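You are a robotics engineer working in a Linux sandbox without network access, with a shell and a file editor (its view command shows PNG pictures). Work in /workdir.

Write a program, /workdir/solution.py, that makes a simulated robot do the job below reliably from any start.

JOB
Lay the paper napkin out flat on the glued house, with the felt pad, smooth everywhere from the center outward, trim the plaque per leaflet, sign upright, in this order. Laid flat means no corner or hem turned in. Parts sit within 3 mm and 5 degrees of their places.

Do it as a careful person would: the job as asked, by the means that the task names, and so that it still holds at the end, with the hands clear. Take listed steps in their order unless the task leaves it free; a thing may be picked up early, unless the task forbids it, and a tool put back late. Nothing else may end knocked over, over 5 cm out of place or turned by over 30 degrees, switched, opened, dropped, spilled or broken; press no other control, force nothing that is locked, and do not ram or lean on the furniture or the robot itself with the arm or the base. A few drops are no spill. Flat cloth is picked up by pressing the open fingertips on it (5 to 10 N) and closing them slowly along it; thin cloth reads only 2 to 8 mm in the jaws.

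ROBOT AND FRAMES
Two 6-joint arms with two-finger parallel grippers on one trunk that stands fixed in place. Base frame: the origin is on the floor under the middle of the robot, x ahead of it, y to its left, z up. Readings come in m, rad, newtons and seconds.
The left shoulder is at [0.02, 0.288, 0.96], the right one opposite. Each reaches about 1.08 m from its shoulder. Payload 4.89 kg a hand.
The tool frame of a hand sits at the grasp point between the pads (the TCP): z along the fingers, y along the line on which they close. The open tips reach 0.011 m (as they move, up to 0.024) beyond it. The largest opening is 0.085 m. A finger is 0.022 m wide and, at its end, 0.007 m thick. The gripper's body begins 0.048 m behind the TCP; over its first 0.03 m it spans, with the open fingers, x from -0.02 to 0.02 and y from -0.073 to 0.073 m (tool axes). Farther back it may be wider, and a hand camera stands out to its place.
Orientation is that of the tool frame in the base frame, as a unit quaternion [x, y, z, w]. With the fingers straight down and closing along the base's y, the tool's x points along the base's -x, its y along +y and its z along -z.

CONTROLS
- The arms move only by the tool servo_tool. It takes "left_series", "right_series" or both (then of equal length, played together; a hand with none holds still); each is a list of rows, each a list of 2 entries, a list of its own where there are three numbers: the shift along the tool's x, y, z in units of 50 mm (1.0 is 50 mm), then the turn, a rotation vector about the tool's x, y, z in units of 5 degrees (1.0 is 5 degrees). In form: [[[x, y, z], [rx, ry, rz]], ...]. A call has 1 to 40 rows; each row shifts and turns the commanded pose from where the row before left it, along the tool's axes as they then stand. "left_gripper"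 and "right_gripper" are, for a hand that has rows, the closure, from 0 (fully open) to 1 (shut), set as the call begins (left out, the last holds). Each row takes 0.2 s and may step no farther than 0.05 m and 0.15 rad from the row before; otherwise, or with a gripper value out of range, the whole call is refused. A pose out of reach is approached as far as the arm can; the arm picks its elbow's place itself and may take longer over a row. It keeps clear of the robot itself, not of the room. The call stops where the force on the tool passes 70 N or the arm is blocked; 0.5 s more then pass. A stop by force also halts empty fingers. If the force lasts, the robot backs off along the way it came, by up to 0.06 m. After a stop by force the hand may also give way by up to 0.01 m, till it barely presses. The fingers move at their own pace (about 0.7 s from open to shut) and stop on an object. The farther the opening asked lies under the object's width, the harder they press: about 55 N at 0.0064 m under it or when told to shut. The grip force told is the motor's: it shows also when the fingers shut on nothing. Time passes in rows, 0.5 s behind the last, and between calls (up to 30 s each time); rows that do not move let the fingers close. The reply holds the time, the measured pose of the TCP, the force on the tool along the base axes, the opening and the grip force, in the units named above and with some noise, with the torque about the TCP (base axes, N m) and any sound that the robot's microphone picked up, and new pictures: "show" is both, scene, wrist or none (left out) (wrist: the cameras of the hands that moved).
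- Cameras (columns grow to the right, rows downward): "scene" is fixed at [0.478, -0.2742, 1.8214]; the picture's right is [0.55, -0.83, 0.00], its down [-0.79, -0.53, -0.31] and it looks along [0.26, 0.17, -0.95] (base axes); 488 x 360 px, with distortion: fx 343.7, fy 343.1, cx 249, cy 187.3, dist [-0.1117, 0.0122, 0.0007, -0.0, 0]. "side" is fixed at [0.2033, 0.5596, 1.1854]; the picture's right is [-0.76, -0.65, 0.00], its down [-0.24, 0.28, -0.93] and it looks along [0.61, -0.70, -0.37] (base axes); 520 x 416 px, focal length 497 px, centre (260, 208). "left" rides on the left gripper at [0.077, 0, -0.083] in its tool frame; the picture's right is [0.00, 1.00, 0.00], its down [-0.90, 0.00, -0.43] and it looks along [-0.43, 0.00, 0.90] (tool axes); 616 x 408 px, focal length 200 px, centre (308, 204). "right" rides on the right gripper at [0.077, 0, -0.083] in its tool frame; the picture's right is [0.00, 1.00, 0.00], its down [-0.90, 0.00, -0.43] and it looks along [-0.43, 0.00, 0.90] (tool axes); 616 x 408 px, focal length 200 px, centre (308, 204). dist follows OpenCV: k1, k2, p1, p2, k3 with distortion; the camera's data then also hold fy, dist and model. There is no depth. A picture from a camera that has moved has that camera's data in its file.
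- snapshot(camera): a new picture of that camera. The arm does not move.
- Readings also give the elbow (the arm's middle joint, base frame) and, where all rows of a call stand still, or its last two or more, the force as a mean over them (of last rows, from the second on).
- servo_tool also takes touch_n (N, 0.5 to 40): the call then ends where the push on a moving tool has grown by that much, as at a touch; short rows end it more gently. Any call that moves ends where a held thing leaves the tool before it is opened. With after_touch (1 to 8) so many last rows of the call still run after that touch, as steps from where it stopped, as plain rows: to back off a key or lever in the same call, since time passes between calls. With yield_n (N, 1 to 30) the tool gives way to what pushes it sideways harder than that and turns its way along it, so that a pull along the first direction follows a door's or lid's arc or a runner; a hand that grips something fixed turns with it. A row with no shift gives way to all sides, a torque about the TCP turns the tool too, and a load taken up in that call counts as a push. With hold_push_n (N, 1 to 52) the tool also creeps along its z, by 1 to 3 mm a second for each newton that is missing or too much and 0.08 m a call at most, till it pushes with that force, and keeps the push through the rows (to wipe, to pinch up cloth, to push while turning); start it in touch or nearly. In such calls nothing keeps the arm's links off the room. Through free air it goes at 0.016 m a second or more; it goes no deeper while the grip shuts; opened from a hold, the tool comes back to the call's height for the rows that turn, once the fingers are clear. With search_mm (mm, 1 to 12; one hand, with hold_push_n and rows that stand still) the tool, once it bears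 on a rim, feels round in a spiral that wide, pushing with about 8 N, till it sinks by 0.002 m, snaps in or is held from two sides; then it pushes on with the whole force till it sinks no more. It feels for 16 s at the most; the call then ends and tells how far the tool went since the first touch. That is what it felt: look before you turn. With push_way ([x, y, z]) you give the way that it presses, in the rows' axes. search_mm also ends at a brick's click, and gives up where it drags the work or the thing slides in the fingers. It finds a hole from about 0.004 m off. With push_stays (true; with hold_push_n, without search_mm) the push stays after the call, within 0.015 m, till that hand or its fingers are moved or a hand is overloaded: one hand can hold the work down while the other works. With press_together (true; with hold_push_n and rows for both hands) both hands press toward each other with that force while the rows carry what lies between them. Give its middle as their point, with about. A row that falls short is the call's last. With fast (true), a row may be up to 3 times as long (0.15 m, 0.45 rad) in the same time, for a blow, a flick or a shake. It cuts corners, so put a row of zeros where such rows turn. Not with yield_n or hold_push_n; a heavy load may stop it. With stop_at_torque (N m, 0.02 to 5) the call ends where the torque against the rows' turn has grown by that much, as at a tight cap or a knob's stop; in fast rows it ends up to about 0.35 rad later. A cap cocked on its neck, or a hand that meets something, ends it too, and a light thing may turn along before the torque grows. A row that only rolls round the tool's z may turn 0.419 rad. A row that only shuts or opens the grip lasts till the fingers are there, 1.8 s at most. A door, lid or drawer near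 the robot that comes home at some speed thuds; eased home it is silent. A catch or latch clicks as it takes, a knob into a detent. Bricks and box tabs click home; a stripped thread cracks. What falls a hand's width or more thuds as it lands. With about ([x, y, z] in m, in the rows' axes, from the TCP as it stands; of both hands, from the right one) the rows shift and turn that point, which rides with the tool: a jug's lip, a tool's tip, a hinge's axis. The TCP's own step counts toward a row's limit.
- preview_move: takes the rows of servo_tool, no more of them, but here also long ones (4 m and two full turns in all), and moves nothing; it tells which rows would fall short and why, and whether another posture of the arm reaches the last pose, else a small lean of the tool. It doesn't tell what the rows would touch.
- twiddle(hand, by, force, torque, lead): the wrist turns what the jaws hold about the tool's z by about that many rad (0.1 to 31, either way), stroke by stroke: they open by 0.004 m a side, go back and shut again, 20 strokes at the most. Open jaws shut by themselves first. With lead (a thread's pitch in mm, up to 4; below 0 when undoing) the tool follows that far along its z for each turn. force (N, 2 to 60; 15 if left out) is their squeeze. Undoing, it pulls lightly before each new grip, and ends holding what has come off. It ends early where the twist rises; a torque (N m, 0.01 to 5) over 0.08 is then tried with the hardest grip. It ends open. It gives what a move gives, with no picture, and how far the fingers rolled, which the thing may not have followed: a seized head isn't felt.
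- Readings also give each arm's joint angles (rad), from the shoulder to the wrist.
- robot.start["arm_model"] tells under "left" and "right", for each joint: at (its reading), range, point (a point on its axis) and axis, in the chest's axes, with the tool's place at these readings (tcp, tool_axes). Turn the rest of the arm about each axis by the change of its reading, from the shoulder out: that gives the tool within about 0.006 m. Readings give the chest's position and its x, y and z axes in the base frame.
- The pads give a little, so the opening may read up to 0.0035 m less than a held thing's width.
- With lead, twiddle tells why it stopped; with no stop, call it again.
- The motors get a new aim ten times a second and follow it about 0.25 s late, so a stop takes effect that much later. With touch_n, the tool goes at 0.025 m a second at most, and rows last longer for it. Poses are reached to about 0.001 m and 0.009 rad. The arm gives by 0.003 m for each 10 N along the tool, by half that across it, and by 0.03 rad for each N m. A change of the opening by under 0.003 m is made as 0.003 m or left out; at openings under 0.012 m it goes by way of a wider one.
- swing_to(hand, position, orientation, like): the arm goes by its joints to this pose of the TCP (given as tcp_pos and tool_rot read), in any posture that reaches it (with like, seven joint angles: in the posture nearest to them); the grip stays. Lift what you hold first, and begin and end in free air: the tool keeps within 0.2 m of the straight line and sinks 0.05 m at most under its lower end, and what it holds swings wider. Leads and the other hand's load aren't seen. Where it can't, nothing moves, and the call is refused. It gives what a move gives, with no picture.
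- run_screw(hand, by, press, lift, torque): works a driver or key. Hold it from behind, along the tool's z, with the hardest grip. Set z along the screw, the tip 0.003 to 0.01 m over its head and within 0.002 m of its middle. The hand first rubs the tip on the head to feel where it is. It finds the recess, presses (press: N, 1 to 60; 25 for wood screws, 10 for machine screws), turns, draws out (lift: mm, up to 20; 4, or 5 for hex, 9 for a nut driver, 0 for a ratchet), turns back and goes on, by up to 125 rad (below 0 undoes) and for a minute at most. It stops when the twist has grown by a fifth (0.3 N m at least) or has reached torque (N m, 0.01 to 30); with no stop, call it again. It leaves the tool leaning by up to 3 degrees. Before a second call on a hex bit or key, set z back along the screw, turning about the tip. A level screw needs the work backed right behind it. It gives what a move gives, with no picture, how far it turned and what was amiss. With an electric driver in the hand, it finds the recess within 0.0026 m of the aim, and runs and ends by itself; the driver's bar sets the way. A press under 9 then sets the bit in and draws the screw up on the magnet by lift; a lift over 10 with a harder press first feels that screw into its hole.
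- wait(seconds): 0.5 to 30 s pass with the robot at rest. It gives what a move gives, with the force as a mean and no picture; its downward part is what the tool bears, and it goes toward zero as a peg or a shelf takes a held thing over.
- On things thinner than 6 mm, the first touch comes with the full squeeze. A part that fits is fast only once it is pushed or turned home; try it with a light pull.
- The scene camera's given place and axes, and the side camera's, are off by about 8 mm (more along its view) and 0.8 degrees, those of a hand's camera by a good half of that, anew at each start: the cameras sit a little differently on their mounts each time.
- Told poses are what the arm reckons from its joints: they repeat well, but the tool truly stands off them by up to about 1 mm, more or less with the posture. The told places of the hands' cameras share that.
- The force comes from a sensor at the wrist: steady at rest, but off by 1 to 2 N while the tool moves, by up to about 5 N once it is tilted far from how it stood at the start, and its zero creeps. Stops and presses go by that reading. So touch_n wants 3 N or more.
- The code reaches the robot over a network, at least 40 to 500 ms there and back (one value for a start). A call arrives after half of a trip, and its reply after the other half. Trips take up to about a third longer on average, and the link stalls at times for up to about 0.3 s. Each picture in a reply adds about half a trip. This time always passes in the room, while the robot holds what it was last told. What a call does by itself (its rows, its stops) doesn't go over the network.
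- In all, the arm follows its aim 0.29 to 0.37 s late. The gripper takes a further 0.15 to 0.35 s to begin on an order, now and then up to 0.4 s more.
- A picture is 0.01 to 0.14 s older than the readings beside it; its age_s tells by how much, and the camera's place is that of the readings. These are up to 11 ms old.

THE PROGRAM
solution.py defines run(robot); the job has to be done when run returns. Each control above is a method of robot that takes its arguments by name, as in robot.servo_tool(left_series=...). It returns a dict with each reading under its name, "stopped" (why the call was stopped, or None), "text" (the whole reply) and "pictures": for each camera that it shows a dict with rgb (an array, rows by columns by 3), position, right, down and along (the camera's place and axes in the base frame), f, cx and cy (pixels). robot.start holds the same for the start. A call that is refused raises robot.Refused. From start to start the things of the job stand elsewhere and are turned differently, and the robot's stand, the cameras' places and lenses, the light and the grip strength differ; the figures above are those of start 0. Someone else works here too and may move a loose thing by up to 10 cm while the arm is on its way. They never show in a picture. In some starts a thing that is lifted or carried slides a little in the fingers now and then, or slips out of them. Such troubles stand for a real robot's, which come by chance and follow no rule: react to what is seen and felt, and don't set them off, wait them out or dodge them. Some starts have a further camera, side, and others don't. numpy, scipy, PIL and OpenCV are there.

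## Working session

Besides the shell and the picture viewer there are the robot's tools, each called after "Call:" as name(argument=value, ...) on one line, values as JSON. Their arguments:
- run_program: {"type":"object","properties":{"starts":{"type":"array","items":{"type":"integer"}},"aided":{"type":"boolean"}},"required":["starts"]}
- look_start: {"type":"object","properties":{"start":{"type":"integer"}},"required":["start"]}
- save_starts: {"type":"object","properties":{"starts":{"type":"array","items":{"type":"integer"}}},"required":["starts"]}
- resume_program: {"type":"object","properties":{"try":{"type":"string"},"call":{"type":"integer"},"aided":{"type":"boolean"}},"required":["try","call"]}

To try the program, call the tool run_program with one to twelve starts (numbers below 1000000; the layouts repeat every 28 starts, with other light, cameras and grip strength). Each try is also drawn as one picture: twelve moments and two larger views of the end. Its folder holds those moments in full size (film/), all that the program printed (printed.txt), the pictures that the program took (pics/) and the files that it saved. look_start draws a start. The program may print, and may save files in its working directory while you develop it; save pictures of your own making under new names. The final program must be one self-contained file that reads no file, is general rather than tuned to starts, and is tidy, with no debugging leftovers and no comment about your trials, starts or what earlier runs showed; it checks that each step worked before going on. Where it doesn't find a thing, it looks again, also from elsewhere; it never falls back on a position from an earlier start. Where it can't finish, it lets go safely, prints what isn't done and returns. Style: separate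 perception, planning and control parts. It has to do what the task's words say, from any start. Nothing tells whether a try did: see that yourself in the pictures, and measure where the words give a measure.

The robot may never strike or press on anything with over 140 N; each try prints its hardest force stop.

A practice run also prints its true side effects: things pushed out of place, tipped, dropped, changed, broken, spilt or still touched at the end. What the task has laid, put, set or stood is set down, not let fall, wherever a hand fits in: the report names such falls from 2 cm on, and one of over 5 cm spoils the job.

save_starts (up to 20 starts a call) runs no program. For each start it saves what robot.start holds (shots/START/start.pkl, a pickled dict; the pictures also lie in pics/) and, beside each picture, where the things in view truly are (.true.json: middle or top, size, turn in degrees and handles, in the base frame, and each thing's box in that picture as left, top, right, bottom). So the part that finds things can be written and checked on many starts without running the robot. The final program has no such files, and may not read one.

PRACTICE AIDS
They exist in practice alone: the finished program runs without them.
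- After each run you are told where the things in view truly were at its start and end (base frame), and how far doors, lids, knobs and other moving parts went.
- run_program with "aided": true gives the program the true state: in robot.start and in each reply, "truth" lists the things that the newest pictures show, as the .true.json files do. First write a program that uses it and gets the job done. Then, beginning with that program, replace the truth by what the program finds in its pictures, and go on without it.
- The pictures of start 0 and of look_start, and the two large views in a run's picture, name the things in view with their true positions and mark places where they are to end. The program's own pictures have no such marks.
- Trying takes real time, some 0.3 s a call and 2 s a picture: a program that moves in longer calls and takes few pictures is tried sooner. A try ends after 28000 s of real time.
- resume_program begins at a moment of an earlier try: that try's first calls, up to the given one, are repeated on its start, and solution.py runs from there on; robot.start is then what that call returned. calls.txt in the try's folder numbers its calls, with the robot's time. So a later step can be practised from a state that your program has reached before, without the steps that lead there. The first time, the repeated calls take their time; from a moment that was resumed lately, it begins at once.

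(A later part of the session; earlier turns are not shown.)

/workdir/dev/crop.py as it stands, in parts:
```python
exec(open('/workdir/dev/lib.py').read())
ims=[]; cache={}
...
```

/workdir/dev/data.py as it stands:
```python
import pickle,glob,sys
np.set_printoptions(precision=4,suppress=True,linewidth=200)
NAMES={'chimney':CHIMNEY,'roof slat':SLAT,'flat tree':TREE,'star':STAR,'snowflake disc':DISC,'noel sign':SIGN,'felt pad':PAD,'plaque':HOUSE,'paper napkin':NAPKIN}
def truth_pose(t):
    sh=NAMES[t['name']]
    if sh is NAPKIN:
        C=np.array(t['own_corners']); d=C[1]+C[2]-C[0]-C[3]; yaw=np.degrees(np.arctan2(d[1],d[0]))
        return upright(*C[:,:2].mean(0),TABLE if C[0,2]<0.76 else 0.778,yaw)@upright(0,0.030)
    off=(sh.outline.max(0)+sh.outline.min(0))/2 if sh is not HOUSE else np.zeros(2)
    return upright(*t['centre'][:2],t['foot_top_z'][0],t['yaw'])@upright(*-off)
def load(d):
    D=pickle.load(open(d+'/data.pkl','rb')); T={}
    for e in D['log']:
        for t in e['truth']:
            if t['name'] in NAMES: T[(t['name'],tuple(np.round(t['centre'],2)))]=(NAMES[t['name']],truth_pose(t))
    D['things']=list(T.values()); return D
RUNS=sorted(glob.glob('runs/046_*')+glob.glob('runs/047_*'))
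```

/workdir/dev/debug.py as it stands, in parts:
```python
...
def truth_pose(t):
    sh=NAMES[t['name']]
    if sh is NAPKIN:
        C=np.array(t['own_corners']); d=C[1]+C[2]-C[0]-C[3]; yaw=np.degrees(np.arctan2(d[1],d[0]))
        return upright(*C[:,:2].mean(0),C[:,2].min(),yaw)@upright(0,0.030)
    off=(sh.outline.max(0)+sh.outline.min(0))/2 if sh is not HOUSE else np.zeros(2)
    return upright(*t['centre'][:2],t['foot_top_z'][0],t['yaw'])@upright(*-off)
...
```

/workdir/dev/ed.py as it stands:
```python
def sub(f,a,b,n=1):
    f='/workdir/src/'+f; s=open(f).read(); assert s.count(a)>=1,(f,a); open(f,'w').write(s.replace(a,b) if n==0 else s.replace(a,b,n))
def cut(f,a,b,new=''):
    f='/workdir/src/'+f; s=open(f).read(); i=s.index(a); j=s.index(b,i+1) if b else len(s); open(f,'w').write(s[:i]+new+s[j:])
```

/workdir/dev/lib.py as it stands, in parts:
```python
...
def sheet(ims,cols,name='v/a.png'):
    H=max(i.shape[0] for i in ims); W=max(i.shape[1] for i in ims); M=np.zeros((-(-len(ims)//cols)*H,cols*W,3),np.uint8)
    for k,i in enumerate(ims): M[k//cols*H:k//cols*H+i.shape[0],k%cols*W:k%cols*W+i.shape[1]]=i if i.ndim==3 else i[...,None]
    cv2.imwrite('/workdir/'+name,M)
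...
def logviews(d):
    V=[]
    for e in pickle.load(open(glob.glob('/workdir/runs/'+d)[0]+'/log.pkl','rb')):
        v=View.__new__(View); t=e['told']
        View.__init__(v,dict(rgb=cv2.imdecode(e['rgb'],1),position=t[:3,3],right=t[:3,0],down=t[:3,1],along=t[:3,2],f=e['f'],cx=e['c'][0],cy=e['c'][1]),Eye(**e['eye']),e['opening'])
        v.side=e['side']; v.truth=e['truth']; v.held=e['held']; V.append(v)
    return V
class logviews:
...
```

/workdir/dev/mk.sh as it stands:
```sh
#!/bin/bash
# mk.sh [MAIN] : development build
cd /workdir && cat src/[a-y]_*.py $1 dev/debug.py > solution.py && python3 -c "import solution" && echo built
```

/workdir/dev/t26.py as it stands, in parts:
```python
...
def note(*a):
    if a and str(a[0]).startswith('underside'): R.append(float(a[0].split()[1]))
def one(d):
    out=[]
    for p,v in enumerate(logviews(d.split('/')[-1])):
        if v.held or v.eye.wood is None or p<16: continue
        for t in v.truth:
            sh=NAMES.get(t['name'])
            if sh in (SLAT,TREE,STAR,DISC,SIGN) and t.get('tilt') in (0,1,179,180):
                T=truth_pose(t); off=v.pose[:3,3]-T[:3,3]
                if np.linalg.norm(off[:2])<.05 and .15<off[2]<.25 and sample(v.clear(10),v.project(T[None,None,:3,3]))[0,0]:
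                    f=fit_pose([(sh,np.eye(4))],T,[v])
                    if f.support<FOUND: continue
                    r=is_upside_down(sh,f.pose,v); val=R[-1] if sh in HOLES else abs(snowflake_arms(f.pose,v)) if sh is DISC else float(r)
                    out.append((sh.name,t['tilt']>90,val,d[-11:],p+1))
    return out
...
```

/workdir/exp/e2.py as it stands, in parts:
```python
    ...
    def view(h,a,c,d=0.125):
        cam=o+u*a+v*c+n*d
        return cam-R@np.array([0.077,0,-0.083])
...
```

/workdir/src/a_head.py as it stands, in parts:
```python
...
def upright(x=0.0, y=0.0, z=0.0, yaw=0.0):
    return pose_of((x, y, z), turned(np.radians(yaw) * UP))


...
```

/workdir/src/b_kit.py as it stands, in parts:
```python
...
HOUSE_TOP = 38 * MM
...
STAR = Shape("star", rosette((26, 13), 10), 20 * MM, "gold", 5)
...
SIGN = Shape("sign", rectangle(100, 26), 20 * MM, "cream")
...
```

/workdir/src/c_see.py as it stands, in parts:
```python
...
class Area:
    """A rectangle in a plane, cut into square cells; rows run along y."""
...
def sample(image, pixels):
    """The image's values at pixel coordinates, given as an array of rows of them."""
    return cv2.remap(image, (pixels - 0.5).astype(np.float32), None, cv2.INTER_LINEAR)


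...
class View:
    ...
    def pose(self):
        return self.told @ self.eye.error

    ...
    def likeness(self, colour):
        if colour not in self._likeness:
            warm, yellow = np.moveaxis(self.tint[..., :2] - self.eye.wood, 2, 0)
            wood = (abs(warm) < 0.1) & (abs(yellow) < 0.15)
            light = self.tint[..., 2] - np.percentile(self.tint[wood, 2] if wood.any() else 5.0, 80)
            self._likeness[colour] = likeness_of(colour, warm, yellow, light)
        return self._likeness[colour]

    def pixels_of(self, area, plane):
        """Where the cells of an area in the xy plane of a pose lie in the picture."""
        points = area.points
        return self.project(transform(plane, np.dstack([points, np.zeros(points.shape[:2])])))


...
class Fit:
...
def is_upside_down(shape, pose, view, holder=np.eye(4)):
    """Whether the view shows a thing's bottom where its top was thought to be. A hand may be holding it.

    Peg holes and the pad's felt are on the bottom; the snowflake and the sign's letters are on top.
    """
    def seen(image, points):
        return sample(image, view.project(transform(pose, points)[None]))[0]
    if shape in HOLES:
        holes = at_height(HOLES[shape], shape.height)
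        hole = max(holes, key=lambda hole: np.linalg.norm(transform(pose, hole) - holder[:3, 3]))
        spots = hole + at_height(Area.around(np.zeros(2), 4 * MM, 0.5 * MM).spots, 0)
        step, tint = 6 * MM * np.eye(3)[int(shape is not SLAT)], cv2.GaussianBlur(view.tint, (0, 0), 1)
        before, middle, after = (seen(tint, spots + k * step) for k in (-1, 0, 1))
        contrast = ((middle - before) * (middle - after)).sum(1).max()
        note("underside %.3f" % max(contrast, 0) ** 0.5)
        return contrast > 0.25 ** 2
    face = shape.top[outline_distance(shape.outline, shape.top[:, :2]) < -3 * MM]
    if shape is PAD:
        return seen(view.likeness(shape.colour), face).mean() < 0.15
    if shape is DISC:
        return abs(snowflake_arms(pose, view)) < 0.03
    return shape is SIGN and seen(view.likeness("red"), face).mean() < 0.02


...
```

View /workdir/v/a.png

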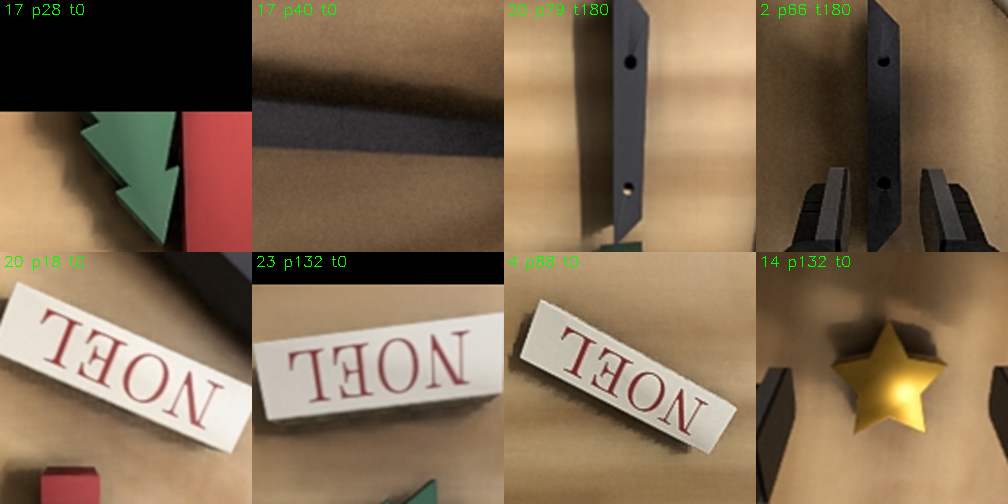

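```bash
cd /workdir; cat > /tmp/e3.py <<'E'
exec(open('/workdir/dev/ed.py').read())
sub('c_see.py','''        contrast = ((middle - before) * (middle - after)).sum(1).max()
''','''        glint = (shape is STAR) & (middle[:, 2] > before[:, 2])
        contrast = (((middle - before) * (middle - after)).sum(1) * ~glint).max()
''')
sub('c_see.py','''    return shape is SIGN and seen(view.likeness("red"), face).mean() < 0.02''','''    note("underside %.3f" % np.ptp(np.percentile(seen(view.tint[..., 0], face), (30, 95))))
    return shape is SIGN and np.ptp(np.percentile(seen(view.tint[..., 0], face), (30, 95))) < 0.08''')
E
python3 /tmp/e3.py; sed -i 's/val=R\[-1\] if sh in HOLES/val=R[-1] if sh in HOLES or sh is SIGN/; s/if sh in (SLAT,TREE,STAR,DISC,SIGN)/if sh in (STAR,SIGN)/; s/np.linalg.norm(off\[:2\])<.05/np.linalg.norm(off[:2])<.08/' dev/t26.py; OMP_NUM_THREADS=1 timeout 500 python3 dev/t26.py; dev/mk.sh dev/x_3.py
```

```text
star False 24 [(0.0, '/080_start4', 35), (0.0, '/080_start4', 39)] 0.0 [(0.06, '081_start18', 33), (0.22, '081_start19', 18), (0.29, '/080_start1', 64), (0.43, '/080_start1', 61)]
sign False 63 [(0.16, '081_start18', 84), (0.16, '081_start18', 96)] 0.28 [(0.47, '/081_start0', 86), (0.51, '081_start14', 47), (0.53, '081_start14', 65), (0.55, '081_start19', 29)]
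built
```

```bash
cd /workdir; dev/mk.sh
```

```text
built
```

Call:
run_program(starts=[112,113,114,115,116,117,118,119,120,121,122,123], aided=true)

```text
start 112: the program ran to its end; ended at 1116 s after 627 calls; force stops 0; side effects: none; picture: runs/082_start112/film.png
truly, at the start (base frame, m): paper napkin middle [0.732, 0.122, 0.741], its own corners [[0.664, 0.176, 0.74], [0.664, 0.068, 0.74], [0.772, 0.068, 0.74], [0.772, 0.176, 0.741]], 100% lying open; glued house top [0.809, -0.078, 0.778], turned -92.0 degrees; felt pad middle [0.817, 0.26, 0.759], turned 142.0 degrees; plaque middle [0.821, -0.078, 0.759], turned -92.0 degrees; roof slat middle [0.624, -0.313, 0.756], turned -74.0 degrees; roof slat middle [0.675, -0.582, 0.756], turned -158.0 degrees; chimney middle [0.959, -0.334, 0.755], turned -16.0 degrees; flat tree middle [0.78, -0.322, 0.753], turned -85.0 degrees; flat tree middle [0.745, -0.435, 0.753], turned 5.0 degrees; star middle [0.889, -0.495, 0.75], turned -143.0 degrees; snowflake disc middle [0.628, 0.052, 0.75], turned 174.0 degrees; noel sign middle [0.696, -0.305, 0.75], turned 103.0 degrees; gold tree middle [0.677, 0.307, 0.772], turned -180.0 degrees; tiny house middle [0.677, 0.375, 0.773], turned -84.0 degrees
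truly, at the end (base frame, m): paper napkin middle [0.776, -0.08, 0.779], its own corners [[0.712, -0.023, 0.778], [0.707, -0.129, 0.788], [0.813, -0.132, 0.778], [0.815, -0.038, 0.785]], 100% lying open; glued house top [0.781, -0.078, 0.778], turned -92.0 degrees; felt pad middle [0.818, 0.26, 0.759], turned 143.0 degrees; plaque middle [0.793, -0.078, 0.759], turned -92.0 degrees; roof slat middle [0.854, -0.115, 0.774], turned -140.0 degrees; roof slat middle [0.856, -0.046, 0.774], turned -44.0 degrees; chimney middle [0.884, -0.128, 0.773], turned -92.0 degrees; flat tree middle [0.738, -0.178, 0.771], turned -92.0 degrees; flat tree middle [0.746, 0.025, 0.771], turned -92.0 degrees; star middle [0.892, 0.012, 0.768], turned 124.0 degrees; snowflake disc middle [0.887, -0.186, 0.768], turned -152.0 degrees; noel sign middle [0.673, -0.074, 0.768], turned -92.0 degrees; favor base middle [0.675, 0.48, 0.753], turned -90.0 degrees; tiny house middle [0.677, 0.375, 0.773], turned -84.0 degrees; gold tree middle [0.677, 0.307, 0.772], turned -180.0 degrees
the tree slipped from the right hand; trying again
The napkin is laid and smoothed, and the plaque is trimmed.

start 113: the program ran to its end; ended at 1041 s after 609 calls; force stops 0; side effects: none; picture: runs/082_start113/film.png
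truly, at the start (base frame, m): paper napkin middle [0.732, 0.222, 0.741], its own corners [[0.664, 0.276, 0.74], [0.664, 0.168, 0.74], [0.772, 0.168, 0.74], [0.773, 0.276, 0.741]], 100% lying open; glued house top [0.793, -0.001, 0.778], turned -95.0 degrees; felt pad middle [0.857, 0.266, 0.759], turned -132.0 degrees; plaque middle [0.805, -0.002, 0.759], turned -95.0 degrees; roof slat middle [0.87, -0.259, 0.756], turned 80.0 degrees; roof slat middle [0.719, -0.481, 0.756], turned 167.0 degrees; chimney middle [0.642, -0.357, 0.755], turned -8.0 degrees; flat tree middle [0.774, -0.243, 0.753], turned -72.0 degrees; flat tree middle [0.731, -0.349, 0.753], turned 28.0 degrees; star middle [0.673, -0.212, 0.75], turned -96.0 degrees; snowflake disc middle [0.72, 0.314, 0.75], turned -100.0 degrees; noel sign middle [0.952, -0.396, 0.75], turned 171.0 degrees; gold tree middle [0.677, 0.407, 0.772], turned 180.0 degrees; tiny house middle [0.677, 0.475, 0.773], turned -84.0 degrees
truly, at the end (base frame, m): paper napkin middle [0.786, 0.002, 0.779], its own corners [[0.723, 0.062, 0.782], [0.716, -0.045, 0.78], [0.822, -0.054, 0.779], [0.829, 0.046, 0.787]], 100% lying open; glued house top [0.792, 0.001, 0.778], turned -95.0 degrees; felt pad middle [0.857, 0.267, 0.759], turned -131.0 degrees; plaque middle [0.804, 0.0, 0.759], turned -95.0 degrees; roof slat middle [0.869, 0.03, 0.774], turned -47.0 degrees; roof slat middle [0.863, -0.04, 0.774], turned -143.0 degrees; chimney middle [0.892, -0.055, 0.773], turned -96.0 degrees; flat tree middle [0.744, -0.097, 0.771], turned -96.0 degrees; flat tree middle [0.762, 0.106, 0.771], turned -95.0 degrees; star middle [0.91, 0.084, 0.768], turned -167.0 degrees; snowflake disc middle [0.892, -0.112, 0.768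], turned -95.0 degrees; noel sign middle [0.684, 0.011, 0.768], turned -95.0 degrees; tiny house middle [0.677, 0.475, 0.773], turned -84.0 degrees; gold tree middle [0.677, 0.407, 0.772], turned 180.0 degrees; favor base middle [0.675, 0.58, 0.753], turned -90.0 degrees
the tree slipped from the right hand; trying again
The napkin is laid and smoothed, and the plaque is trimmed.

start 114: the program ran to its end; ended at 1254 s after 717 calls; force stops 0; side effects: none; picture: runs/082_start114/film.png
truly, at the start (base frame, m): paper napkin middle [0.732, 0.222, 0.741], its own corners [[0.664, 0.276, 0.74], [0.664, 0.168, 0.74], [0.772, 0.168, 0.74], [0.773, 0.276, 0.741]], 100% lying open; glued house top [0.861, 0.005, 0.778], turned 2.0 degrees; felt pad middle [0.896, 0.276, 0.759], turned 34.0 degrees; plaque middle [0.861, 0.017, 0.759], turned 2.0 degrees; roof slat middle [0.678, -0.089, 0.756], turned -69.0 degrees; roof slat middle [0.813, -0.239, 0.756], turned -81.0 degrees; chimney middle [0.802, -0.346, 0.755], turned 107.0 degrees; flat tree middle [0.714, -0.217, 0.753], turned 177.0 degrees; flat tree middle [0.994, -0.257, 0.753], turned -16.0 degrees; star middle [0.859, -0.422, 0.75], turned -19.0 degrees; snowflake disc middle [0.621, 0.188, 0.75], turned -41.0 degrees; noel sign middle [0.691, -0.433, 0.75], turned 131.0 degrees; gold tree middle [0.677, 0.407, 0.772], turned 180.0 degrees
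truly, at the end (base frame, m): paper napkin middle [0.838, -0.001, 0.778], its own corners [[0.782, -0.067, 0.778], [0.889, -0.07, 0.778], [0.892, 0.039, 0.779], [0.796, 0.036, 0.784]], 100% lying open; glued house top [0.839, 0.007, 0.778], turned 0.0 degrees; felt pad middle [0.896, 0.276, 0.759], turned 34.0 degrees; plaque middle [0.838, 0.019, 0.759], turned 0.0 degrees; roof slat middle [0.873, 0.081, 0.774], turned -48.0 degrees; roof slat middle [0.804, 0.081, 0.774], turned 49.0 degrees; chimney middle [0.885, 0.111, 0.773], turned 0.0 degrees; flat tree middle [0.94, -0.032, 0.771], turned 0.0 degrees; flat tree middle [0.737, -0.033, 0.771], turned 1.0 degrees; star middle [0.743, 0.119, 0.768], turned 0.0 degrees; snowflake disc middle [0.942, 0.118, 0.768], turned -180.0 degrees; noel sign middle [0.839, -0.102, 0.768], turned 0.0 degrees; tiny house middle [0.677, 0.475, 0.773], turned -84.0 degrees; gold tree middle [0.677, 0.407, 0.772], turned 180.0 degrees; favor base middle [0.675, 0.58, 0.753], turned -90.0 degrees
The napkin is laid and smoothed, and the plaque is trimmed.

start 115: the program ran to its end; ended at 1238 s after 587 calls; force stops 0; side effects: none; picture: runs/082_start115/film.png
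truly, at the start (base frame, m): paper napkin middle [0.732, 0.222, 0.741], its own corners [[0.664, 0.276, 0.74], [0.664, 0.168, 0.74], [0.772, 0.168, 0.74], [0.773, 0.276, 0.741]], 100% lying open; glued house top [0.765, 0.014, 0.778], turned -89.0 degrees; felt pad middle [0.902, 0.368, 0.759], turned 14.0 degrees; plaque middle [0.777, 0.014, 0.759], turned -89.0 degrees; roof slat middle [0.832, -0.328, 0.756], turned 160.0 degrees; roof slat middle [0.716, -0.399, 0.756], turned -58.0 degrees; chimney middle [0.67, -0.194, 0.755], turned 4.0 degrees; flat tree middle [0.771, -0.221, 0.753], turned -179.0 degrees; flat tree middle [0.929, -0.195, 0.753], turned -35.0 degrees; star middle [0.84, -0.427, 0.75], turned 75.0 degrees; snowflake disc middle [0.64, 0.355, 0.75], turned 94.0 degrees; noel sign middle [0.682, -0.489, 0.75], turned 178.0 degrees; gold tree middle [0.677, 0.407, 0.772], turned 180.0 degrees; tiny house middle [0.677, 0.475, 0.773], turned -84.0 degrees
truly, at the end (base frame, m): paper napkin middle [0.762, 0.014, 0.78], its own corners [[0.694, 0.067, 0.782], [0.696, -0.037, 0.785], [0.801, -0.036, 0.78], [0.801, 0.061, 0.787]], 100% lying open; glued house top [0.766, 0.013, 0.778], turned -89.0 degrees; felt pad middle [0.903, 0.367, 0.759], turned 14.0 degrees; plaque middle [0.778, 0.014, 0.759], turned -89.0 degrees; roof slat middle [0.841, -0.02, 0.774], turned -137.0 degrees; roof slat middle [0.84, 0.05, 0.774], turned -40.0 degrees; chimney middle [0.872, -0.031, 0.773], turned -89.0 degrees; flat tree middle [0.725, 0.115, 0.771], turned -89.0 degrees; flat tree middle [0.729, -0.09, 0.771], turned -88.0 degrees; star middle [0.875, 0.113, 0.768], turned -17.0 degrees; snowflake disc middle [0.879, -0.088, 0.768], turned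 151.0 degrees; noel sign middle [0.658, 0.011, 0.768], turned -88.0 degrees; tiny house middle [0.677, 0.475, 0.773], turned -84.0 degrees; gold tree middle [0.677, 0.407, 0.772], turned 180.0 degrees; favor base middle [0.675, 0.58, 0.753], turned -90.0 degrees
The napkin is laid and smoothed, and the plaque is trimmed.

start 116: the program ran to its end; ended at 1136 s after 584 calls; force stops 0; side effects: none; picture: runs/082_start116/film.png
truly, at the start (base frame, m): paper napkin middle [0.732, 0.222, 0.741], its own corners [[0.664, 0.276, 0.74], [0.664, 0.168, 0.74], [0.772, 0.168, 0.74], [0.773, 0.276, 0.741]], 100% lying open; glued house top [0.797, -0.001, 0.778], turned -91.0 degrees; felt pad middle [0.797, 0.327, 0.759], turned 149.0 degrees; plaque middle [0.809, -0.002, 0.759], turned -91.0 degrees; roof slat middle [0.644, -0.235, 0.756], turned 111.0 degrees; roof slat middle [0.805, -0.454, 0.756], turned -83.0 degrees; chimney middle [0.682, -0.473, 0.755], turned 59.0 degrees; flat tree middle [0.928, -0.213, 0.753], turned -66.0 degrees; flat tree middle [0.891, -0.331, 0.753], turned 125.0 degrees; star middle [0.693, -0.367, 0.75], turned -150.0 degrees; snowflake disc middle [0.664, 0.339, 0.75], turned -132.0 degrees; noel sign middle [0.749, -0.261, 0.75], turned -117.0 degrees; gold tree middle [0.677, 0.407, 0.772], turned 180.0 degrees; tiny house middle [0.677, 0.475, 0.773], turned -84.0 degrees
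truly, at the end (base frame, m): paper napkin middle [0.793, 0.0, 0.779], its own corners [[0.727, 0.057, 0.783], [0.723, -0.049, 0.781], [0.828, -0.049, 0.784], [0.832, 0.045, 0.787]], 100% lying open; glued house top [0.798, -0.002, 0.778], turned -91.0 degrees; felt pad middle [0.797, 0.328, 0.759], turned 149.0 degrees; plaque middle [0.81, -0.002, 0.759], turned -91.0 degrees; roof slat middle [0.871, -0.038, 0.774], turned -140.0 degrees; roof slat middle [0.873, 0.031, 0.774], turned -43.0 degrees; chimney middle [0.901, -0.051, 0.773], turned -91.0 degrees; flat tree middle [0.757, -0.103, 0.771], turned -91.0 degrees; flat tree middle [0.761, 0.101, 0.771], turned -91.0 degrees; star middle [0.908, 0.09, 0.768], turned 125.0 degrees; snowflake disc middle [0.906, -0.108, 0.768], turned -151.0 degrees; noel sign middle [0.69, 0.0, 0.768], turned -91.0 degrees; tiny house middle [0.677, 0.475, 0.773], turned -84.0 degrees; gold tree middle [0.677, 0.407, 0.772], turned 180.0 degrees; favor base middle [0.675, 0.58, 0.753], turned -90.0 degrees
The napkin is laid and smoothed, and the plaque is trimmed.

start 117: the program ran to its end; ended at 1094 s after 599 calls; force stops 0; side effects: none; picture: runs/082_start117/film.png
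truly, at the start (base frame, m): paper napkin middle [0.732, 0.222, 0.741], its own corners [[0.664, 0.276, 0.74], [0.664, 0.168, 0.74], [0.772, 0.168, 0.74], [0.772, 0.276, 0.741]], 100% lying open; glued house top [0.753, 0.013, 0.778], turned -92.0 degrees; felt pad middle [0.85, 0.347, 0.759], turned 143.0 degrees; plaque middle [0.765, 0.012, 0.759], turned -92.0 degrees; roof slat middle [0.633, -0.207, 0.756], turned -87.0 degrees; roof slat middle [0.778, -0.456, 0.756], turned -169.0 degrees; chimney middle [0.709, -0.346, 0.755], turned -44.0 degrees; flat tree middle [0.773, -0.192, 0.753], turned -178.0 degrees; flat tree middle [0.884, -0.365, 0.753], turned 95.0 degrees; star middle [0.885, -0.197, 0.75], turned -171.0 degrees; snowflake disc middle [0.726, 0.335, 0.75], turned 167.0 degrees; noel sign middle [0.692, -0.2, 0.75], turned -87.0 degrees; gold tree middle [0.677, 0.407, 0.772], turned -180.0 degrees
truly, at the end (base frame, m): paper napkin middle [0.751, 0.008, 0.779], its own corners [[0.681, 0.059, 0.78], [0.686, -0.047, 0.781], [0.793, -0.041, 0.781], [0.788, 0.055, 0.787]], 100% lying open; glued house top [0.754, 0.013, 0.778], turned -92.0 degrees; felt pad middle [0.851, 0.348, 0.759], turned 145.0 degrees; plaque middle [0.766, 0.012, 0.759], turned -92.0 degrees; roof slat middle [0.83, 0.045, 0.774], turned -44.0 degrees; roof slat middle [0.827, -0.024, 0.774], turned -140.0 degrees; chimney middle [0.857, -0.037, 0.773], turned -92.0 degrees; flat tree middle [0.711, -0.088, 0.771], turned -92.0 degrees; flat tree middle [0.717, 0.116, 0.771], turned -91.0 degrees; star middle [0.864, 0.103, 0.768], turned 125.0 degrees; snowflake disc middle [0.861, -0.095, 0.768], turned -91.0 degrees; noel sign middle [0.646, 0.015, 0.768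], turned -92.0 degrees; tiny house middle [0.677, 0.475, 0.773], turned -84.0 degrees; gold tree middle [0.677, 0.407, 0.772], turned -180.0 degrees; favor base middle [0.675, 0.58, 0.753], turned -90.0 degrees
The napkin is laid and smoothed, and the plaque is trimmed.

start 118: the program ran to its end; ended at 981 s after 589 calls; force stops 0; side effects: none; picture: runs/082_start118/film.png
truly, at the start (base frame, m): paper napkin middle [0.732, 0.222, 0.741], its own corners [[0.664, 0.276, 0.74], [0.664, 0.168, 0.74], [0.772, 0.168, 0.74], [0.773, 0.276, 0.741]], 100% lying open; glued house top [0.78, 0.021, 0.778], turned -91.0 degrees; felt pad middle [0.873, 0.216, 0.759], turned 81.0 degrees; plaque middle [0.792, 0.02, 0.759], turned -91.0 degrees; roof slat middle [0.711, -0.258, 0.756], turned -85.0 degrees; roof slat middle [0.683, -0.412, 0.756], turned -92.0 degrees; chimney middle [0.835, -0.45, 0.755], turned -145.0 degrees; flat tree middle [0.815, -0.188, 0.753], turned 85.0 degrees; flat tree middle [0.627, -0.365, 0.753], turned 178.0 degrees; star middle [0.993, -0.17, 0.75], turned 5.0 degrees; snowflake disc middle [0.816, 0.322, 0.75], turned 162.0 degrees; noel sign middle [0.932, -0.369, 0.75], turned -169.0 degrees; gold tree middle [0.677, 0.407, 0.772], turned 180.0 degrees; tiny house middle [0.677, 0.475, 0.773], turned -84.0 degrees
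truly, at the end (base frame, m): paper napkin middle [0.771, 0.023, 0.779], its own corners [[0.706, 0.081, 0.778], [0.702, -0.025, 0.786], [0.807, -0.031, 0.783], [0.811, 0.068, 0.779]], 100% lying open; glued house top [0.778, 0.02, 0.778], turned -91.0 degrees; felt pad middle [0.787, 0.218, 0.759], turned 83.0 degrees; plaque middle [0.79, 0.02, 0.759], turned -91.0 degrees; roof slat middle [0.852, -0.015, 0.774], turned -139.0 degrees; roof slat middle [0.853, 0.054, 0.774], turned -43.0 degrees; chimney middle [0.882, -0.028, 0.773], turned -91.0 degrees; flat tree middle [0.74, 0.123, 0.771], turned -90.0 degrees; flat tree middle [0.738, -0.081, 0.771], turned -90.0 degrees; star middle [0.887, 0.116, 0.768], turned 53.0 degrees; snowflake disc middle [0.886, -0.085, 0.768], turned -90.0 degrees; noel sign middle [0.67, 0.022, 0.768], turned -91.0 degrees; tiny house middle [0.677, 0.475, 0.773], turned -84.0 degrees; gold tree middle [0.677, 0.407, 0.772], turned 180.0 degrees; favor base middle [0.675, 0.58, 0.753], turned -90.0 degrees
The napkin is laid and smoothed, and the plaque is trimmed.

start 119: the program ran to its end; ended at 853 s after 375 calls; force stops 1, the hardest at 70 N; side effects: none; picture: runs/082_start119/film.png
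truly, at the start (base frame, m): paper napkin middle [0.782, 0.122, 0.741], its own corners [[0.714, 0.176, 0.74], [0.714, 0.068, 0.74], [0.822, 0.068, 0.74], [0.822, 0.176, 0.741]], 100% lying open; glued house top [0.832, -0.12, 0.778], turned 2.0 degrees; felt pad middle [0.816, 0.245, 0.759], turned -115.0 degrees; plaque middle [0.832, -0.108, 0.759], turned 2.0 degrees; roof slat middle [0.691, -0.447, 0.756], turned 78.0 degrees; roof slat middle [0.766, -0.588, 0.756], turned -19.0 degrees; chimney middle [0.768, -0.504, 0.755], turned -123.0 degrees; flat tree middle [0.924, -0.349, 0.753], turned -61.0 degrees; flat tree middle [0.796, -0.422, 0.753], turned 94.0 degrees; star middle [0.829, -0.33, 0.75], turned -174.0 degrees; snowflake disc middle [0.723, 0.224, 0.75], turned 92.0 degrees; noel sign middle [0.74, -0.327, 0.75], turned -93.0 degrees; gold tree middle [0.727, 0.307, 0.772], turned -180.0 degrees
truly, at the end (base frame, m): paper napkin middle [0.804, -0.111, 0.779], its own corners [[0.759, -0.184, 0.787], [0.865, -0.169, 0.778], [0.845, -0.065, 0.78], [0.767, -0.083, 0.78]], 94% lying open; glued house top [0.802, -0.098, 0.778], turned 0.0 degrees; felt pad middle [0.744, 0.116, 0.759], turned -134.0 degrees; plaque middle [0.802, -0.086, 0.759], turned 0.0 degrees; roof slat middle [0.691, -0.447, 0.756], turned 78.0 degrees; roof slat middle [0.766, -0.588, 0.756], turned -19.0 degrees; chimney middle [0.768, -0.504, 0.755], turned -123.0 degrees; flat tree middle [0.924, -0.349, 0.753], turned -61.0 degrees; flat tree middle [0.796, -0.422, 0.753], turned 94.0 degrees; star middle [0.829, -0.33, 0.75], turned -174.0 degrees; snowflake disc middle [0.723, 0.224, 0.75], turned 92.0 degrees; noel sign middle [0.74, -0.327, 0.75], turned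 -93.0 degrees; favor base middle [0.725, 0.48, 0.753], turned -90.0 degrees; tiny house middle [0.727, 0.375, 0.773], turned -84.0 degrees
Stopped: the left arm was stopped: stopped in row 3 (right hand): the force on the tool passed its limit at 70 N (the readings are from after the stop) (hand on the other arm); the commanded pose is now the measured one. Not done: smoothing it, fitting the chimney, fitting the roof slat, fitting the roof slat, fitting the tree, fitting the tree, fitting the snowflake disc, fitting the star, fitting the sign.

start 120: the program ran to its end; ended at 1061 s after 639 calls; force stops 0; side effects: none; picture: runs/082_start120/film.png
truly, at the start (base frame, m): paper napkin middle [0.732, 0.222, 0.741], its own corners [[0.664, 0.276, 0.74], [0.664, 0.168, 0.74], [0.772, 0.168, 0.74], [0.773, 0.276, 0.741]], 100% lying open; glued house top [0.775, 0.0, 0.778], turned -90.0 degrees; felt pad middle [0.786, 0.362, 0.759], turned -101.0 degrees; plaque middle [0.787, 0.0, 0.759], turned -90.0 degrees; roof slat middle [0.937, -0.246, 0.756], turned 132.0 degrees; roof slat middle [0.867, -0.412, 0.756], turned -168.0 degrees; chimney middle [0.724, -0.301, 0.755], turned -180.0 degrees; flat tree middle [0.774, -0.197, 0.753], turned 175.0 degrees; flat tree middle [0.785, -0.304, 0.753], turned -1.0 degrees; star middle [0.647, -0.288, 0.75], turned -20.0 degrees; snowflake disc middle [0.907, 0.202, 0.75], turned -117.0 degrees; noel sign middle [0.679, -0.18, 0.75], turned -20.0 degrees; gold tree middle [0.677, 0.407, 0.772], turned 180.0 degrees; tiny house middle [0.677, 0.475, 0.773], turned -84.0 degrees
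truly, at the end (base frame, m): paper napkin middle [0.771, 0.001, 0.779], its own corners [[0.703, 0.053, 0.779], [0.709, -0.048, 0.789], [0.81, -0.047, 0.784], [0.809, 0.048, 0.78]], 99% lying open; glued house top [0.775, 0.0, 0.778], turned -90.0 degrees; felt pad middle [0.788, 0.361, 0.759], turned -102.0 degrees; plaque middle [0.787, 0.0, 0.759], turned -90.0 degrees; roof slat middle [0.85, 0.035, 0.774], turned -43.0 degrees; roof slat middle [0.849, -0.035, 0.774], turned -137.0 degrees; chimney middle [0.88, -0.047, 0.773], turned -90.0 degrees; flat tree middle [0.736, 0.102, 0.771], turned -89.0 degrees; flat tree middle [0.736, -0.102, 0.771], turned -90.0 degrees; star middle [0.886, 0.097, 0.768], turned -18.0 degrees; snowflake disc middle [0.885, -0.104, 0.768], turned 93.0 degrees; noel sign middle [0.668, 0.0, 0.768], turned -90.0 degrees; tiny house middle [0.677, 0.475, 0.773], turned -84.0 degrees; gold tree middle [0.677, 0.407, 0.772], turned 180.0 degrees; favor base middle [0.675, 0.58, 0.753], turned -90.0 degrees
the roof slat slipped from the right hand; trying again
The napkin is laid and smoothed, and the plaque is trimmed.

start 121: the program crashed; ended at 1149 s after 619 calls; force stops 0; side effects: none; picture: runs/082_start121/film.png
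truly, at the start (base frame, m): paper napkin middle [0.732, 0.222, 0.741], its own corners [[0.664, 0.276, 0.74], [0.664, 0.168, 0.74], [0.772, 0.168, 0.74], [0.773, 0.276, 0.741]], 100% lying open; glued house top [0.854, 0.011, 0.778], turned 176.0 degrees; felt pad middle [0.762, 0.322, 0.759], turned 109.0 degrees; plaque middle [0.853, -0.001, 0.759], turned 176.0 degrees; roof slat middle [0.668, -0.212, 0.756], turned -166.0 degrees; roof slat middle [0.69, -0.305, 0.756], turned 141.0 degrees; chimney middle [0.884, -0.436, 0.755], turned 113.0 degrees; flat tree middle [0.789, -0.226, 0.753], turned -167.0 degrees; flat tree middle [0.957, -0.32, 0.753], turned -169.0 degrees; star middle [0.931, -0.231, 0.75], turned -90.0 degrees; snowflake disc middle [0.672, 0.329, 0.75], turned -127.0 degrees; noel sign middle [0.665, 0.027, 0.75], turned -73.0 degrees; gold tree middle [0.677, 0.407, 0.772], turned 180.0 degrees; tiny house middle [0.677, 0.475, 0.773], turned -84.0 degrees
truly, at the end (base frame, m): paper napkin middle [0.848, 0.023, 0.779], its own corners [[0.91, 0.083, 0.781], [0.803, 0.095, 0.779], [0.798, -0.008, 0.783], [0.888, -0.019, 0.783]], 100% lying open; glued house top [0.845, 0.018, 0.778], turned 176.0 degrees; felt pad middle [0.762, 0.323, 0.759], turned 108.0 degrees; plaque middle [0.844, 0.006, 0.759], turned 176.0 degrees; roof slat middle [0.805, -0.053, 0.774], turned 128.0 degrees; roof slat middle [0.874, -0.059, 0.774], turned -136.0 degrees; chimney middle [0.791, -0.082, 0.773], turned 174.0 degrees; flat tree middle [0.747, 0.065, 0.771], turned 176.0 degrees; flat tree middle [0.95, 0.05, 0.771], turned 175.0 degrees; star middle [0.934, -0.099, 0.768], turned -113.0 degrees; snowflake disc middle [0.734, -0.083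, 0.768], turned 175.0 degrees; noel sign middle [0.665, 0.027, 0.75], turned -73.0 degrees; leaflet middle [1.151, -0.024, 0.873], turned -94.0 degrees; tiny house middle [0.677, 0.475, 0.773], turned -84.0 degrees; gold tree middle [0.677, 0.407, 0.772], turned 180.0 degrees; favor base middle [0.675, 0.58, 0.753], turned -90.0 degrees
solution.py:767: RuntimeWarning: invalid value encountered in divide
  return ((light / light.mean() - 1) * np.exp(6j * np.angle(spots[ring] / 1j))).mean()
  r = _umath_linalg.det(a, signature=signature)
Traceback (most recent call last):
  File "solution.py", line 2443, in run
    try: _run(Spy(robot))
         ~~~~^^^^^^^^^^^^
  File "solution.py", line 2386, in run
    step()
    ~~~~^^
  File "solution.py", line 2304, in fill
    self.review(side)
    ~~~~~~~~~~~^^^^^^
  File "solution.py", line 2317, in review
    if not sits(other, plaque, view, self.bench.fitted)}
           ~~~~^^^^^^^^^^^^^^^^^^^^^^^^^^^^^^^^^^^^^^^^
  File "solution.py", line 819, in sits
    note("  sits", shape.name[:4], "%.2f %d" % (fit.support, fit.length), brief(inverse(expected) @ pose), truth_place(shape, place.pose))
                                                                          ~~~~~^^^^^^^^^^^^^^^^^^^^^^^^^^
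  File "solution.py", line 2399, in brief
    def brief(d): return '(%.1f %.1f %.1f | %.1f %.1f %.1f)'%(*d[:3,3]*1e3,*np.degrees(turn_of(d)))
                                                                                       ~~~~~~~^^^
  File "solution.py", line 47, in turn_of
    return Rotation.from_matrix(rotation[:3, :3]).as_rotvec()
           ~~~~~~~~~~~~~~~~~~~~^^^^^^^^^^^^^^^^^^
  File "scipy/spatial/transform/_rotation.pyx", line 1159, in scipy.spatial.transform._rotation.Rotation.from_matrix
numpy.linalg.LinAlgError: SVD did not converge

start 122: the program ran to its end; ended at 527 s after 283 calls; force stops 0; side effects: none; picture: runs/082_start122/film.png
truly, at the start (base frame, m): paper napkin middle [0.732, 0.222, 0.741], its own corners [[0.664, 0.276, 0.74], [0.664, 0.168, 0.74], [0.772, 0.168, 0.74], [0.772, 0.276, 0.741]], 100% lying open; glued house top [0.841, -0.007, 0.778], turned 86.0 degrees; felt pad middle [0.863, 0.244, 0.759], turned -116.0 degrees; plaque middle [0.829, -0.006, 0.759], turned 86.0 degrees; roof slat middle [0.767, -0.258, 0.756], turned 70.0 degrees; roof slat middle [0.684, -0.462, 0.756], turned -169.0 degrees; chimney middle [0.74, -0.381, 0.755], turned -91.0 degrees; flat tree middle [0.876, -0.279, 0.753], turned -75.0 degrees; flat tree middle [0.859, -0.436, 0.753], turned -122.0 degrees; star middle [0.656, -0.361, 0.75], turned 80.0 degrees; snowflake disc middle [0.636, 0.296, 0.75], turned 93.0 degrees; noel sign middle [0.687, -0.254, 0.75], turned -94.0 degrees; gold tree middle [0.677, 0.407, 0.772], turned -180.0 degrees; tiny house middle [0.677, 0.475, 0.773], turned -84.0 degrees
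truly, at the end (base frame, m): paper napkin middle [0.685, -0.194, 0.757], its own corners [[0.666, -0.255, 0.772], [0.757, -0.227, 0.741], [0.709, -0.144, 0.74], [0.637, -0.187, 0.757]], 78% lying open; glued house top [0.813, -0.015, 0.778], turned 86.0 degrees; felt pad middle [0.671, 0.211, 0.759], turned -180.0 degrees; plaque middle [0.801, -0.014, 0.759], turned 86.0 degrees; roof slat middle [0.767, -0.258, 0.756], turned 70.0 degrees; roof slat middle [0.684, -0.462, 0.756], turned -169.0 degrees; chimney middle [0.74, -0.381, 0.755], turned -91.0 degrees; flat tree middle [0.876, -0.279, 0.753], turned -75.0 degrees; flat tree middle [0.859, -0.436, 0.753], turned -122.0 degrees; star middle [0.656, -0.361, 0.75], turned 80.0 degrees; snowflake disc middle [0.636, 0.296, 0.75], turned 93.0 degrees; noel sign middle [0.687, -0.254, 0.75], turned -94.0 degrees; tiny house middle [0.677, 0.475, 0.773], turned -84.0 degrees; gold tree middle [0.677, 0.407, 0.772], turned -180.0 degrees; favor base middle [0.675, 0.58, 0.753], turned -90.0 degrees
Stopped: the napkin has come off the house. Not done: smoothing it, fitting the chimney, fitting the roof slat, fitting the roof slat, fitting the tree, fitting the tree, fitting the snowflake disc, fitting the star, fitting the sign.

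start 123: the program ran to its end; ended at 989 s after 591 calls; force stops 0; side effects: none; picture: runs/082_start123/film.png
truly, at the start (base frame, m): paper napkin middle [0.732, 0.172, 0.741], its own corners [[0.664, 0.226, 0.74], [0.664, 0.118, 0.74], [0.772, 0.118, 0.74], [0.772, 0.226, 0.741]], 100% lying open; glued house top [0.781, -0.043, 0.778], turned -89.0 degrees; felt pad middle [0.904, 0.295, 0.759], turned -116.0 degrees; plaque middle [0.793, -0.043, 0.759], turned -89.0 degrees; roof slat middle [0.642, -0.283, 0.756], turned -102.0 degrees; roof slat middle [0.899, -0.447, 0.756], turned 148.0 degrees; chimney middle [0.679, -0.514, 0.755], turned -179.0 degrees; flat tree middle [0.772, -0.264, 0.753], turned -176.0 degrees; flat tree middle [0.88, -0.252, 0.753], turned -179.0 degrees; star middle [0.646, -0.425, 0.75], turned -101.0 degrees; snowflake disc middle [0.664, 0.284, 0.75], turned -62.0 degrees; noel sign middle [0.71, -0.354, 0.75], turned 95.0 degrees; gold tree middle [0.677, 0.357, 0.772], turned -180.0 degrees
truly, at the end (base frame, m): paper napkin middle [0.776, -0.044, 0.779], its own corners [[0.707, 0.007, 0.778], [0.713, -0.1, 0.778], [0.819, -0.094, 0.778], [0.812, 0.003, 0.788]], 100% lying open; glued house top [0.782, -0.043, 0.778], turned -89.0 degrees; felt pad middle [0.906, 0.297, 0.759], turned -117.0 degrees; plaque middle [0.794, -0.043, 0.759], turned -89.0 degrees; roof slat middle [0.855, -0.007, 0.774], turned -42.0 degrees; roof slat middle [0.857, -0.077, 0.774], turned -137.0 degrees; chimney middle [0.888, -0.088, 0.773], turned -89.0 degrees; flat tree middle [0.745, -0.146, 0.771], turned -88.0 degrees; flat tree middle [0.741, 0.058, 0.771], turned -89.0 degrees; star middle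 [0.888, 0.052, 0.768], turned 128.0 degrees; snowflake disc middle [0.894, -0.144, 0.768], turned -29.0 degrees; noel sign middle [0.674, -0.046, 0.768], turned -89.0 degrees; tiny house middle [0.677, 0.425, 0.773], turned -84.0 degrees; favor base middle [0.675, 0.53, 0.753], turned -90.0 degrees; gold tree middle [0.677, 0.357, 0.772], turned -180.0 degrees
The napkin is laid and smoothed, and the plaque is trimmed.
```

```bash
cd /workdir; for s in 113 116; do echo == $s; grep -oE "^ *[0-9]+ p[0-9]+ [a-zA-Z]+|nap d.*" runs/082_start$s/notes.txt | paste -sd' ' | sed -E 's/ ([0-9]+ p[0-9]+ [a-zA-Z]+) nap/\n\1 nap/g' | grep -oE "^[0-9]+ p[0-9]+ [a-zA-Z]+ nap d[^o]*o[^o]*op[0-9]+" | sed -E 's/ +/ /g; s/ p[0-9]+//; s/nap //' | awk '{k=$0; sub(/^[0-9]+ [a-z]+/,"",k); if(k!=p)print; p=k}' | head -26; done; python3 - <<'E'
from PIL import Image
im=Image.open('/workdir/runs/082_start113/film.png'); print(im.size)
E
```

```text
== 113
114 follow d[-0.7 -1.4] rot-0 L[-1 0 -3 2] z[0 0 0 0] top6
138 dab d[-0.2 -1.9] rot-0 L[-1 1 -2 1] z[ 1 0 3 11] top12
172 dab d[-0.3 -1.2] rot-0 L[-1 0 -1 1] z[0 0 0 5] top9
205 dab d[-0.1 -1.1] rot-0 L[-1 0 -2 1] z[2 0 2 6] top6
242 dab d[-0.1 -1.1] rot-0 L[-1 0 -2 1] z[1 0 0 6] top6
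276 dab d[-0.1 -1.1] rot-0 L[ 0 0 -2 1] z[5 0 1 7] top7
302 stroke d[-0.9 -0.7] rot1 L[-1 -3 -4 0] z[3 4 4 6] top6
321 stroke d[-0.9 -0.7] rot1 L[-1 -3 -4 0] z[0 4 4 5] top5
341 stroke d[-0.9 -0.7] rot1 L[-1 -3 -4 0] z[0 3 4 4] top6
360 stroke d[-0.4 -0.6] rot1 L[-1 -3 -6 0] z[0 3 4 3] top5
369 half d[-0.4 -1.1] rot1 L[-1 -2 -6 -1] z[0 3 4 4] top5
445 stroke d[-0.5 -0.9] rot0 L[ 0 -2 -6 0] z[0 3 4 4] top5
466 stroke d[-0.5 -0.9] rot0 L[ 0 -2 -6 0] z[0 2 4 4] top5
487 stroke d[-0.5 -0.9] rot0 L[ 0 -2 -6 0] z[1 2 4 4] top5
509 stroke d[-0.5 -0.9] rot0 L[ 0 -2 -6 0] z[1 2 2 5] top5
517 half d[-0.1 -1.1] rot1 L[-1 -2 -7 -1] z[4 2 2 7] top7
660 follow d[-0.1 -1.1] rot1 L[-1 -2 -7 -1] z[4 2 1 7] top7
721 follow d[ 0.6 -0.5] rot1 L[-2 -2 -7 -1] z[4 2 1 9] top9
793 follow d[ 0.3 -0.8] rot1 L[-1 -3 -8 -1] z[4 2 1 9] top9
899 follow d[ 0.2 -1.1] rot1 L[-1 -2 -7 -1] z[4 2 1 9] top9
973 follow d[ 0.9 -1.5] rot1 L[-1 -2 -7 -1] z[4 2 1 9] top9
1034 follow d[-0.1 -1.6] rot1 L[-1 -2 -7 -1] z[4 2 1 9] top9
== 116
119 follow d[-1.5 -0.3] rot-1 L[ 0 1 -3 0] z[0 0 2 4] top7
147 dab d[-1.4 -1. ] rot-1 L[ 0 0 -2 1] z[ 0 0 5 11] top19
187 dab d[-1.6 -0.5] rot-1 L[ 0 1 -3 1] z[2 0 4 8] top11
226 dab d[-1.4 -0.5] rot-1 L[ 0 1 -4 1] z[3 0 5 9] top9
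266 dab d[-1.1 -0.5] rot-1 L[ 0 1 -3 1] z[2 0 0 9] top9
306 dab d[-1.4 -0.5] rot-1 L[ 0 1 -4 1] z[3 0 5 7] top7
335 stroke d[-1.1 -0.5] rot-1 L[ 0 1 -3 1] z[0 0 3 7] top7
356 stroke d[-1.1 -1. ] rot-1 L[ 0 1 -4 0] z[1 0 2 9] top9
378 stroke d[-0.9 -1. ] rot-0 L[ 0 0 -6 -1] z[5 3 2 8] top8
400 stroke d[-1.3 -0.8] rot-0 L[-2 0 -8 -2] z[6 8 5 8] top8
409 half d[-1.3 -0.8] rot-0 L[-2 0 -8 -2] z[5 5 5 8] top8
502 stroke d[-1.3 -0.8] rot-0 L[-2 0 -8 -2] z[0 3 4 6] top6
524 stroke d[-1.1 -1. ] rot-1 L[-2 -1 -8 -2] z[0 4 4 6] top6
546 stroke d[-1.3 -0.8] rot-0 L[-2 0 -8 -2] z[0 3 3 6] top6
570 stroke d[-1.3 -0.8] rot-0 L[-2 0 -8 -2] z[0 3 3 7] top7
579 half d[-1.4 -1. ] rot-0 L[-2 0 -8 -1] z[0 3 3 8] top8
714 follow d[-1. -0.8] rot-0 L[-2 0 -9 -2] z[0 3 3 8] top8
770 follow d[-1.5 -1.6] rot-1 L[ -2 -3 -13 -2] z[0 3 6 8] top8
834 follow d[-1.5 -1.6] rot-1 L[ -2 -3 -13 -2] z[5 3 6 9] top9
1004 follow d[-1.8 -1.6] rot-1 L[ -2 -3 -14 -2] z[5 3 6 9] top9
1069 follow d[-0.6 -2.3] rot-2 L[ -2 -3 -14 -1] z[5 3 6 9] top9
1128 follow d[-1.8 -2.6] rot-1 L[ -2 -3 -14 -2] z[5 3 6 9] top9
(1280, 1000)
```

```bash
cd /workdir; cat > dev/endnap.py <<'E'
exec(open('/workdir/dev/lib.py').read())
ims=[]
for run in sys.argv[2:]:
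    V=logviews(run); 
    for p in range(len(V)-1,0,-1):
        v=V[p]; T=[t for t in v.truth if t['name']=='plaque']
        P=truth_pose(T[0])
        if not v.held and np.linalg.norm(v.pose[:2,3]-P[:2,3])<.09 and v.pose[2,3]>.93: break
    A=Area((-.075,-.10),(.075,.10),.0006); im=sample(v.rgb,v.pixels_of(A,P@upright(z=HOUSE_TOP)))[::-1,:,::-1].clip(0,255).astype(np.uint8).copy()
    cv2.putText(im,run[9:],(3,14),0,.5,(0,255,0),1); ims.append(im)
sheet(ims,int(sys.argv[1]))
E
python3 dev/endnap.py 5 082_start{112,113,114,115,116,117,118,120,121,123}
```

```text
(no output)
```

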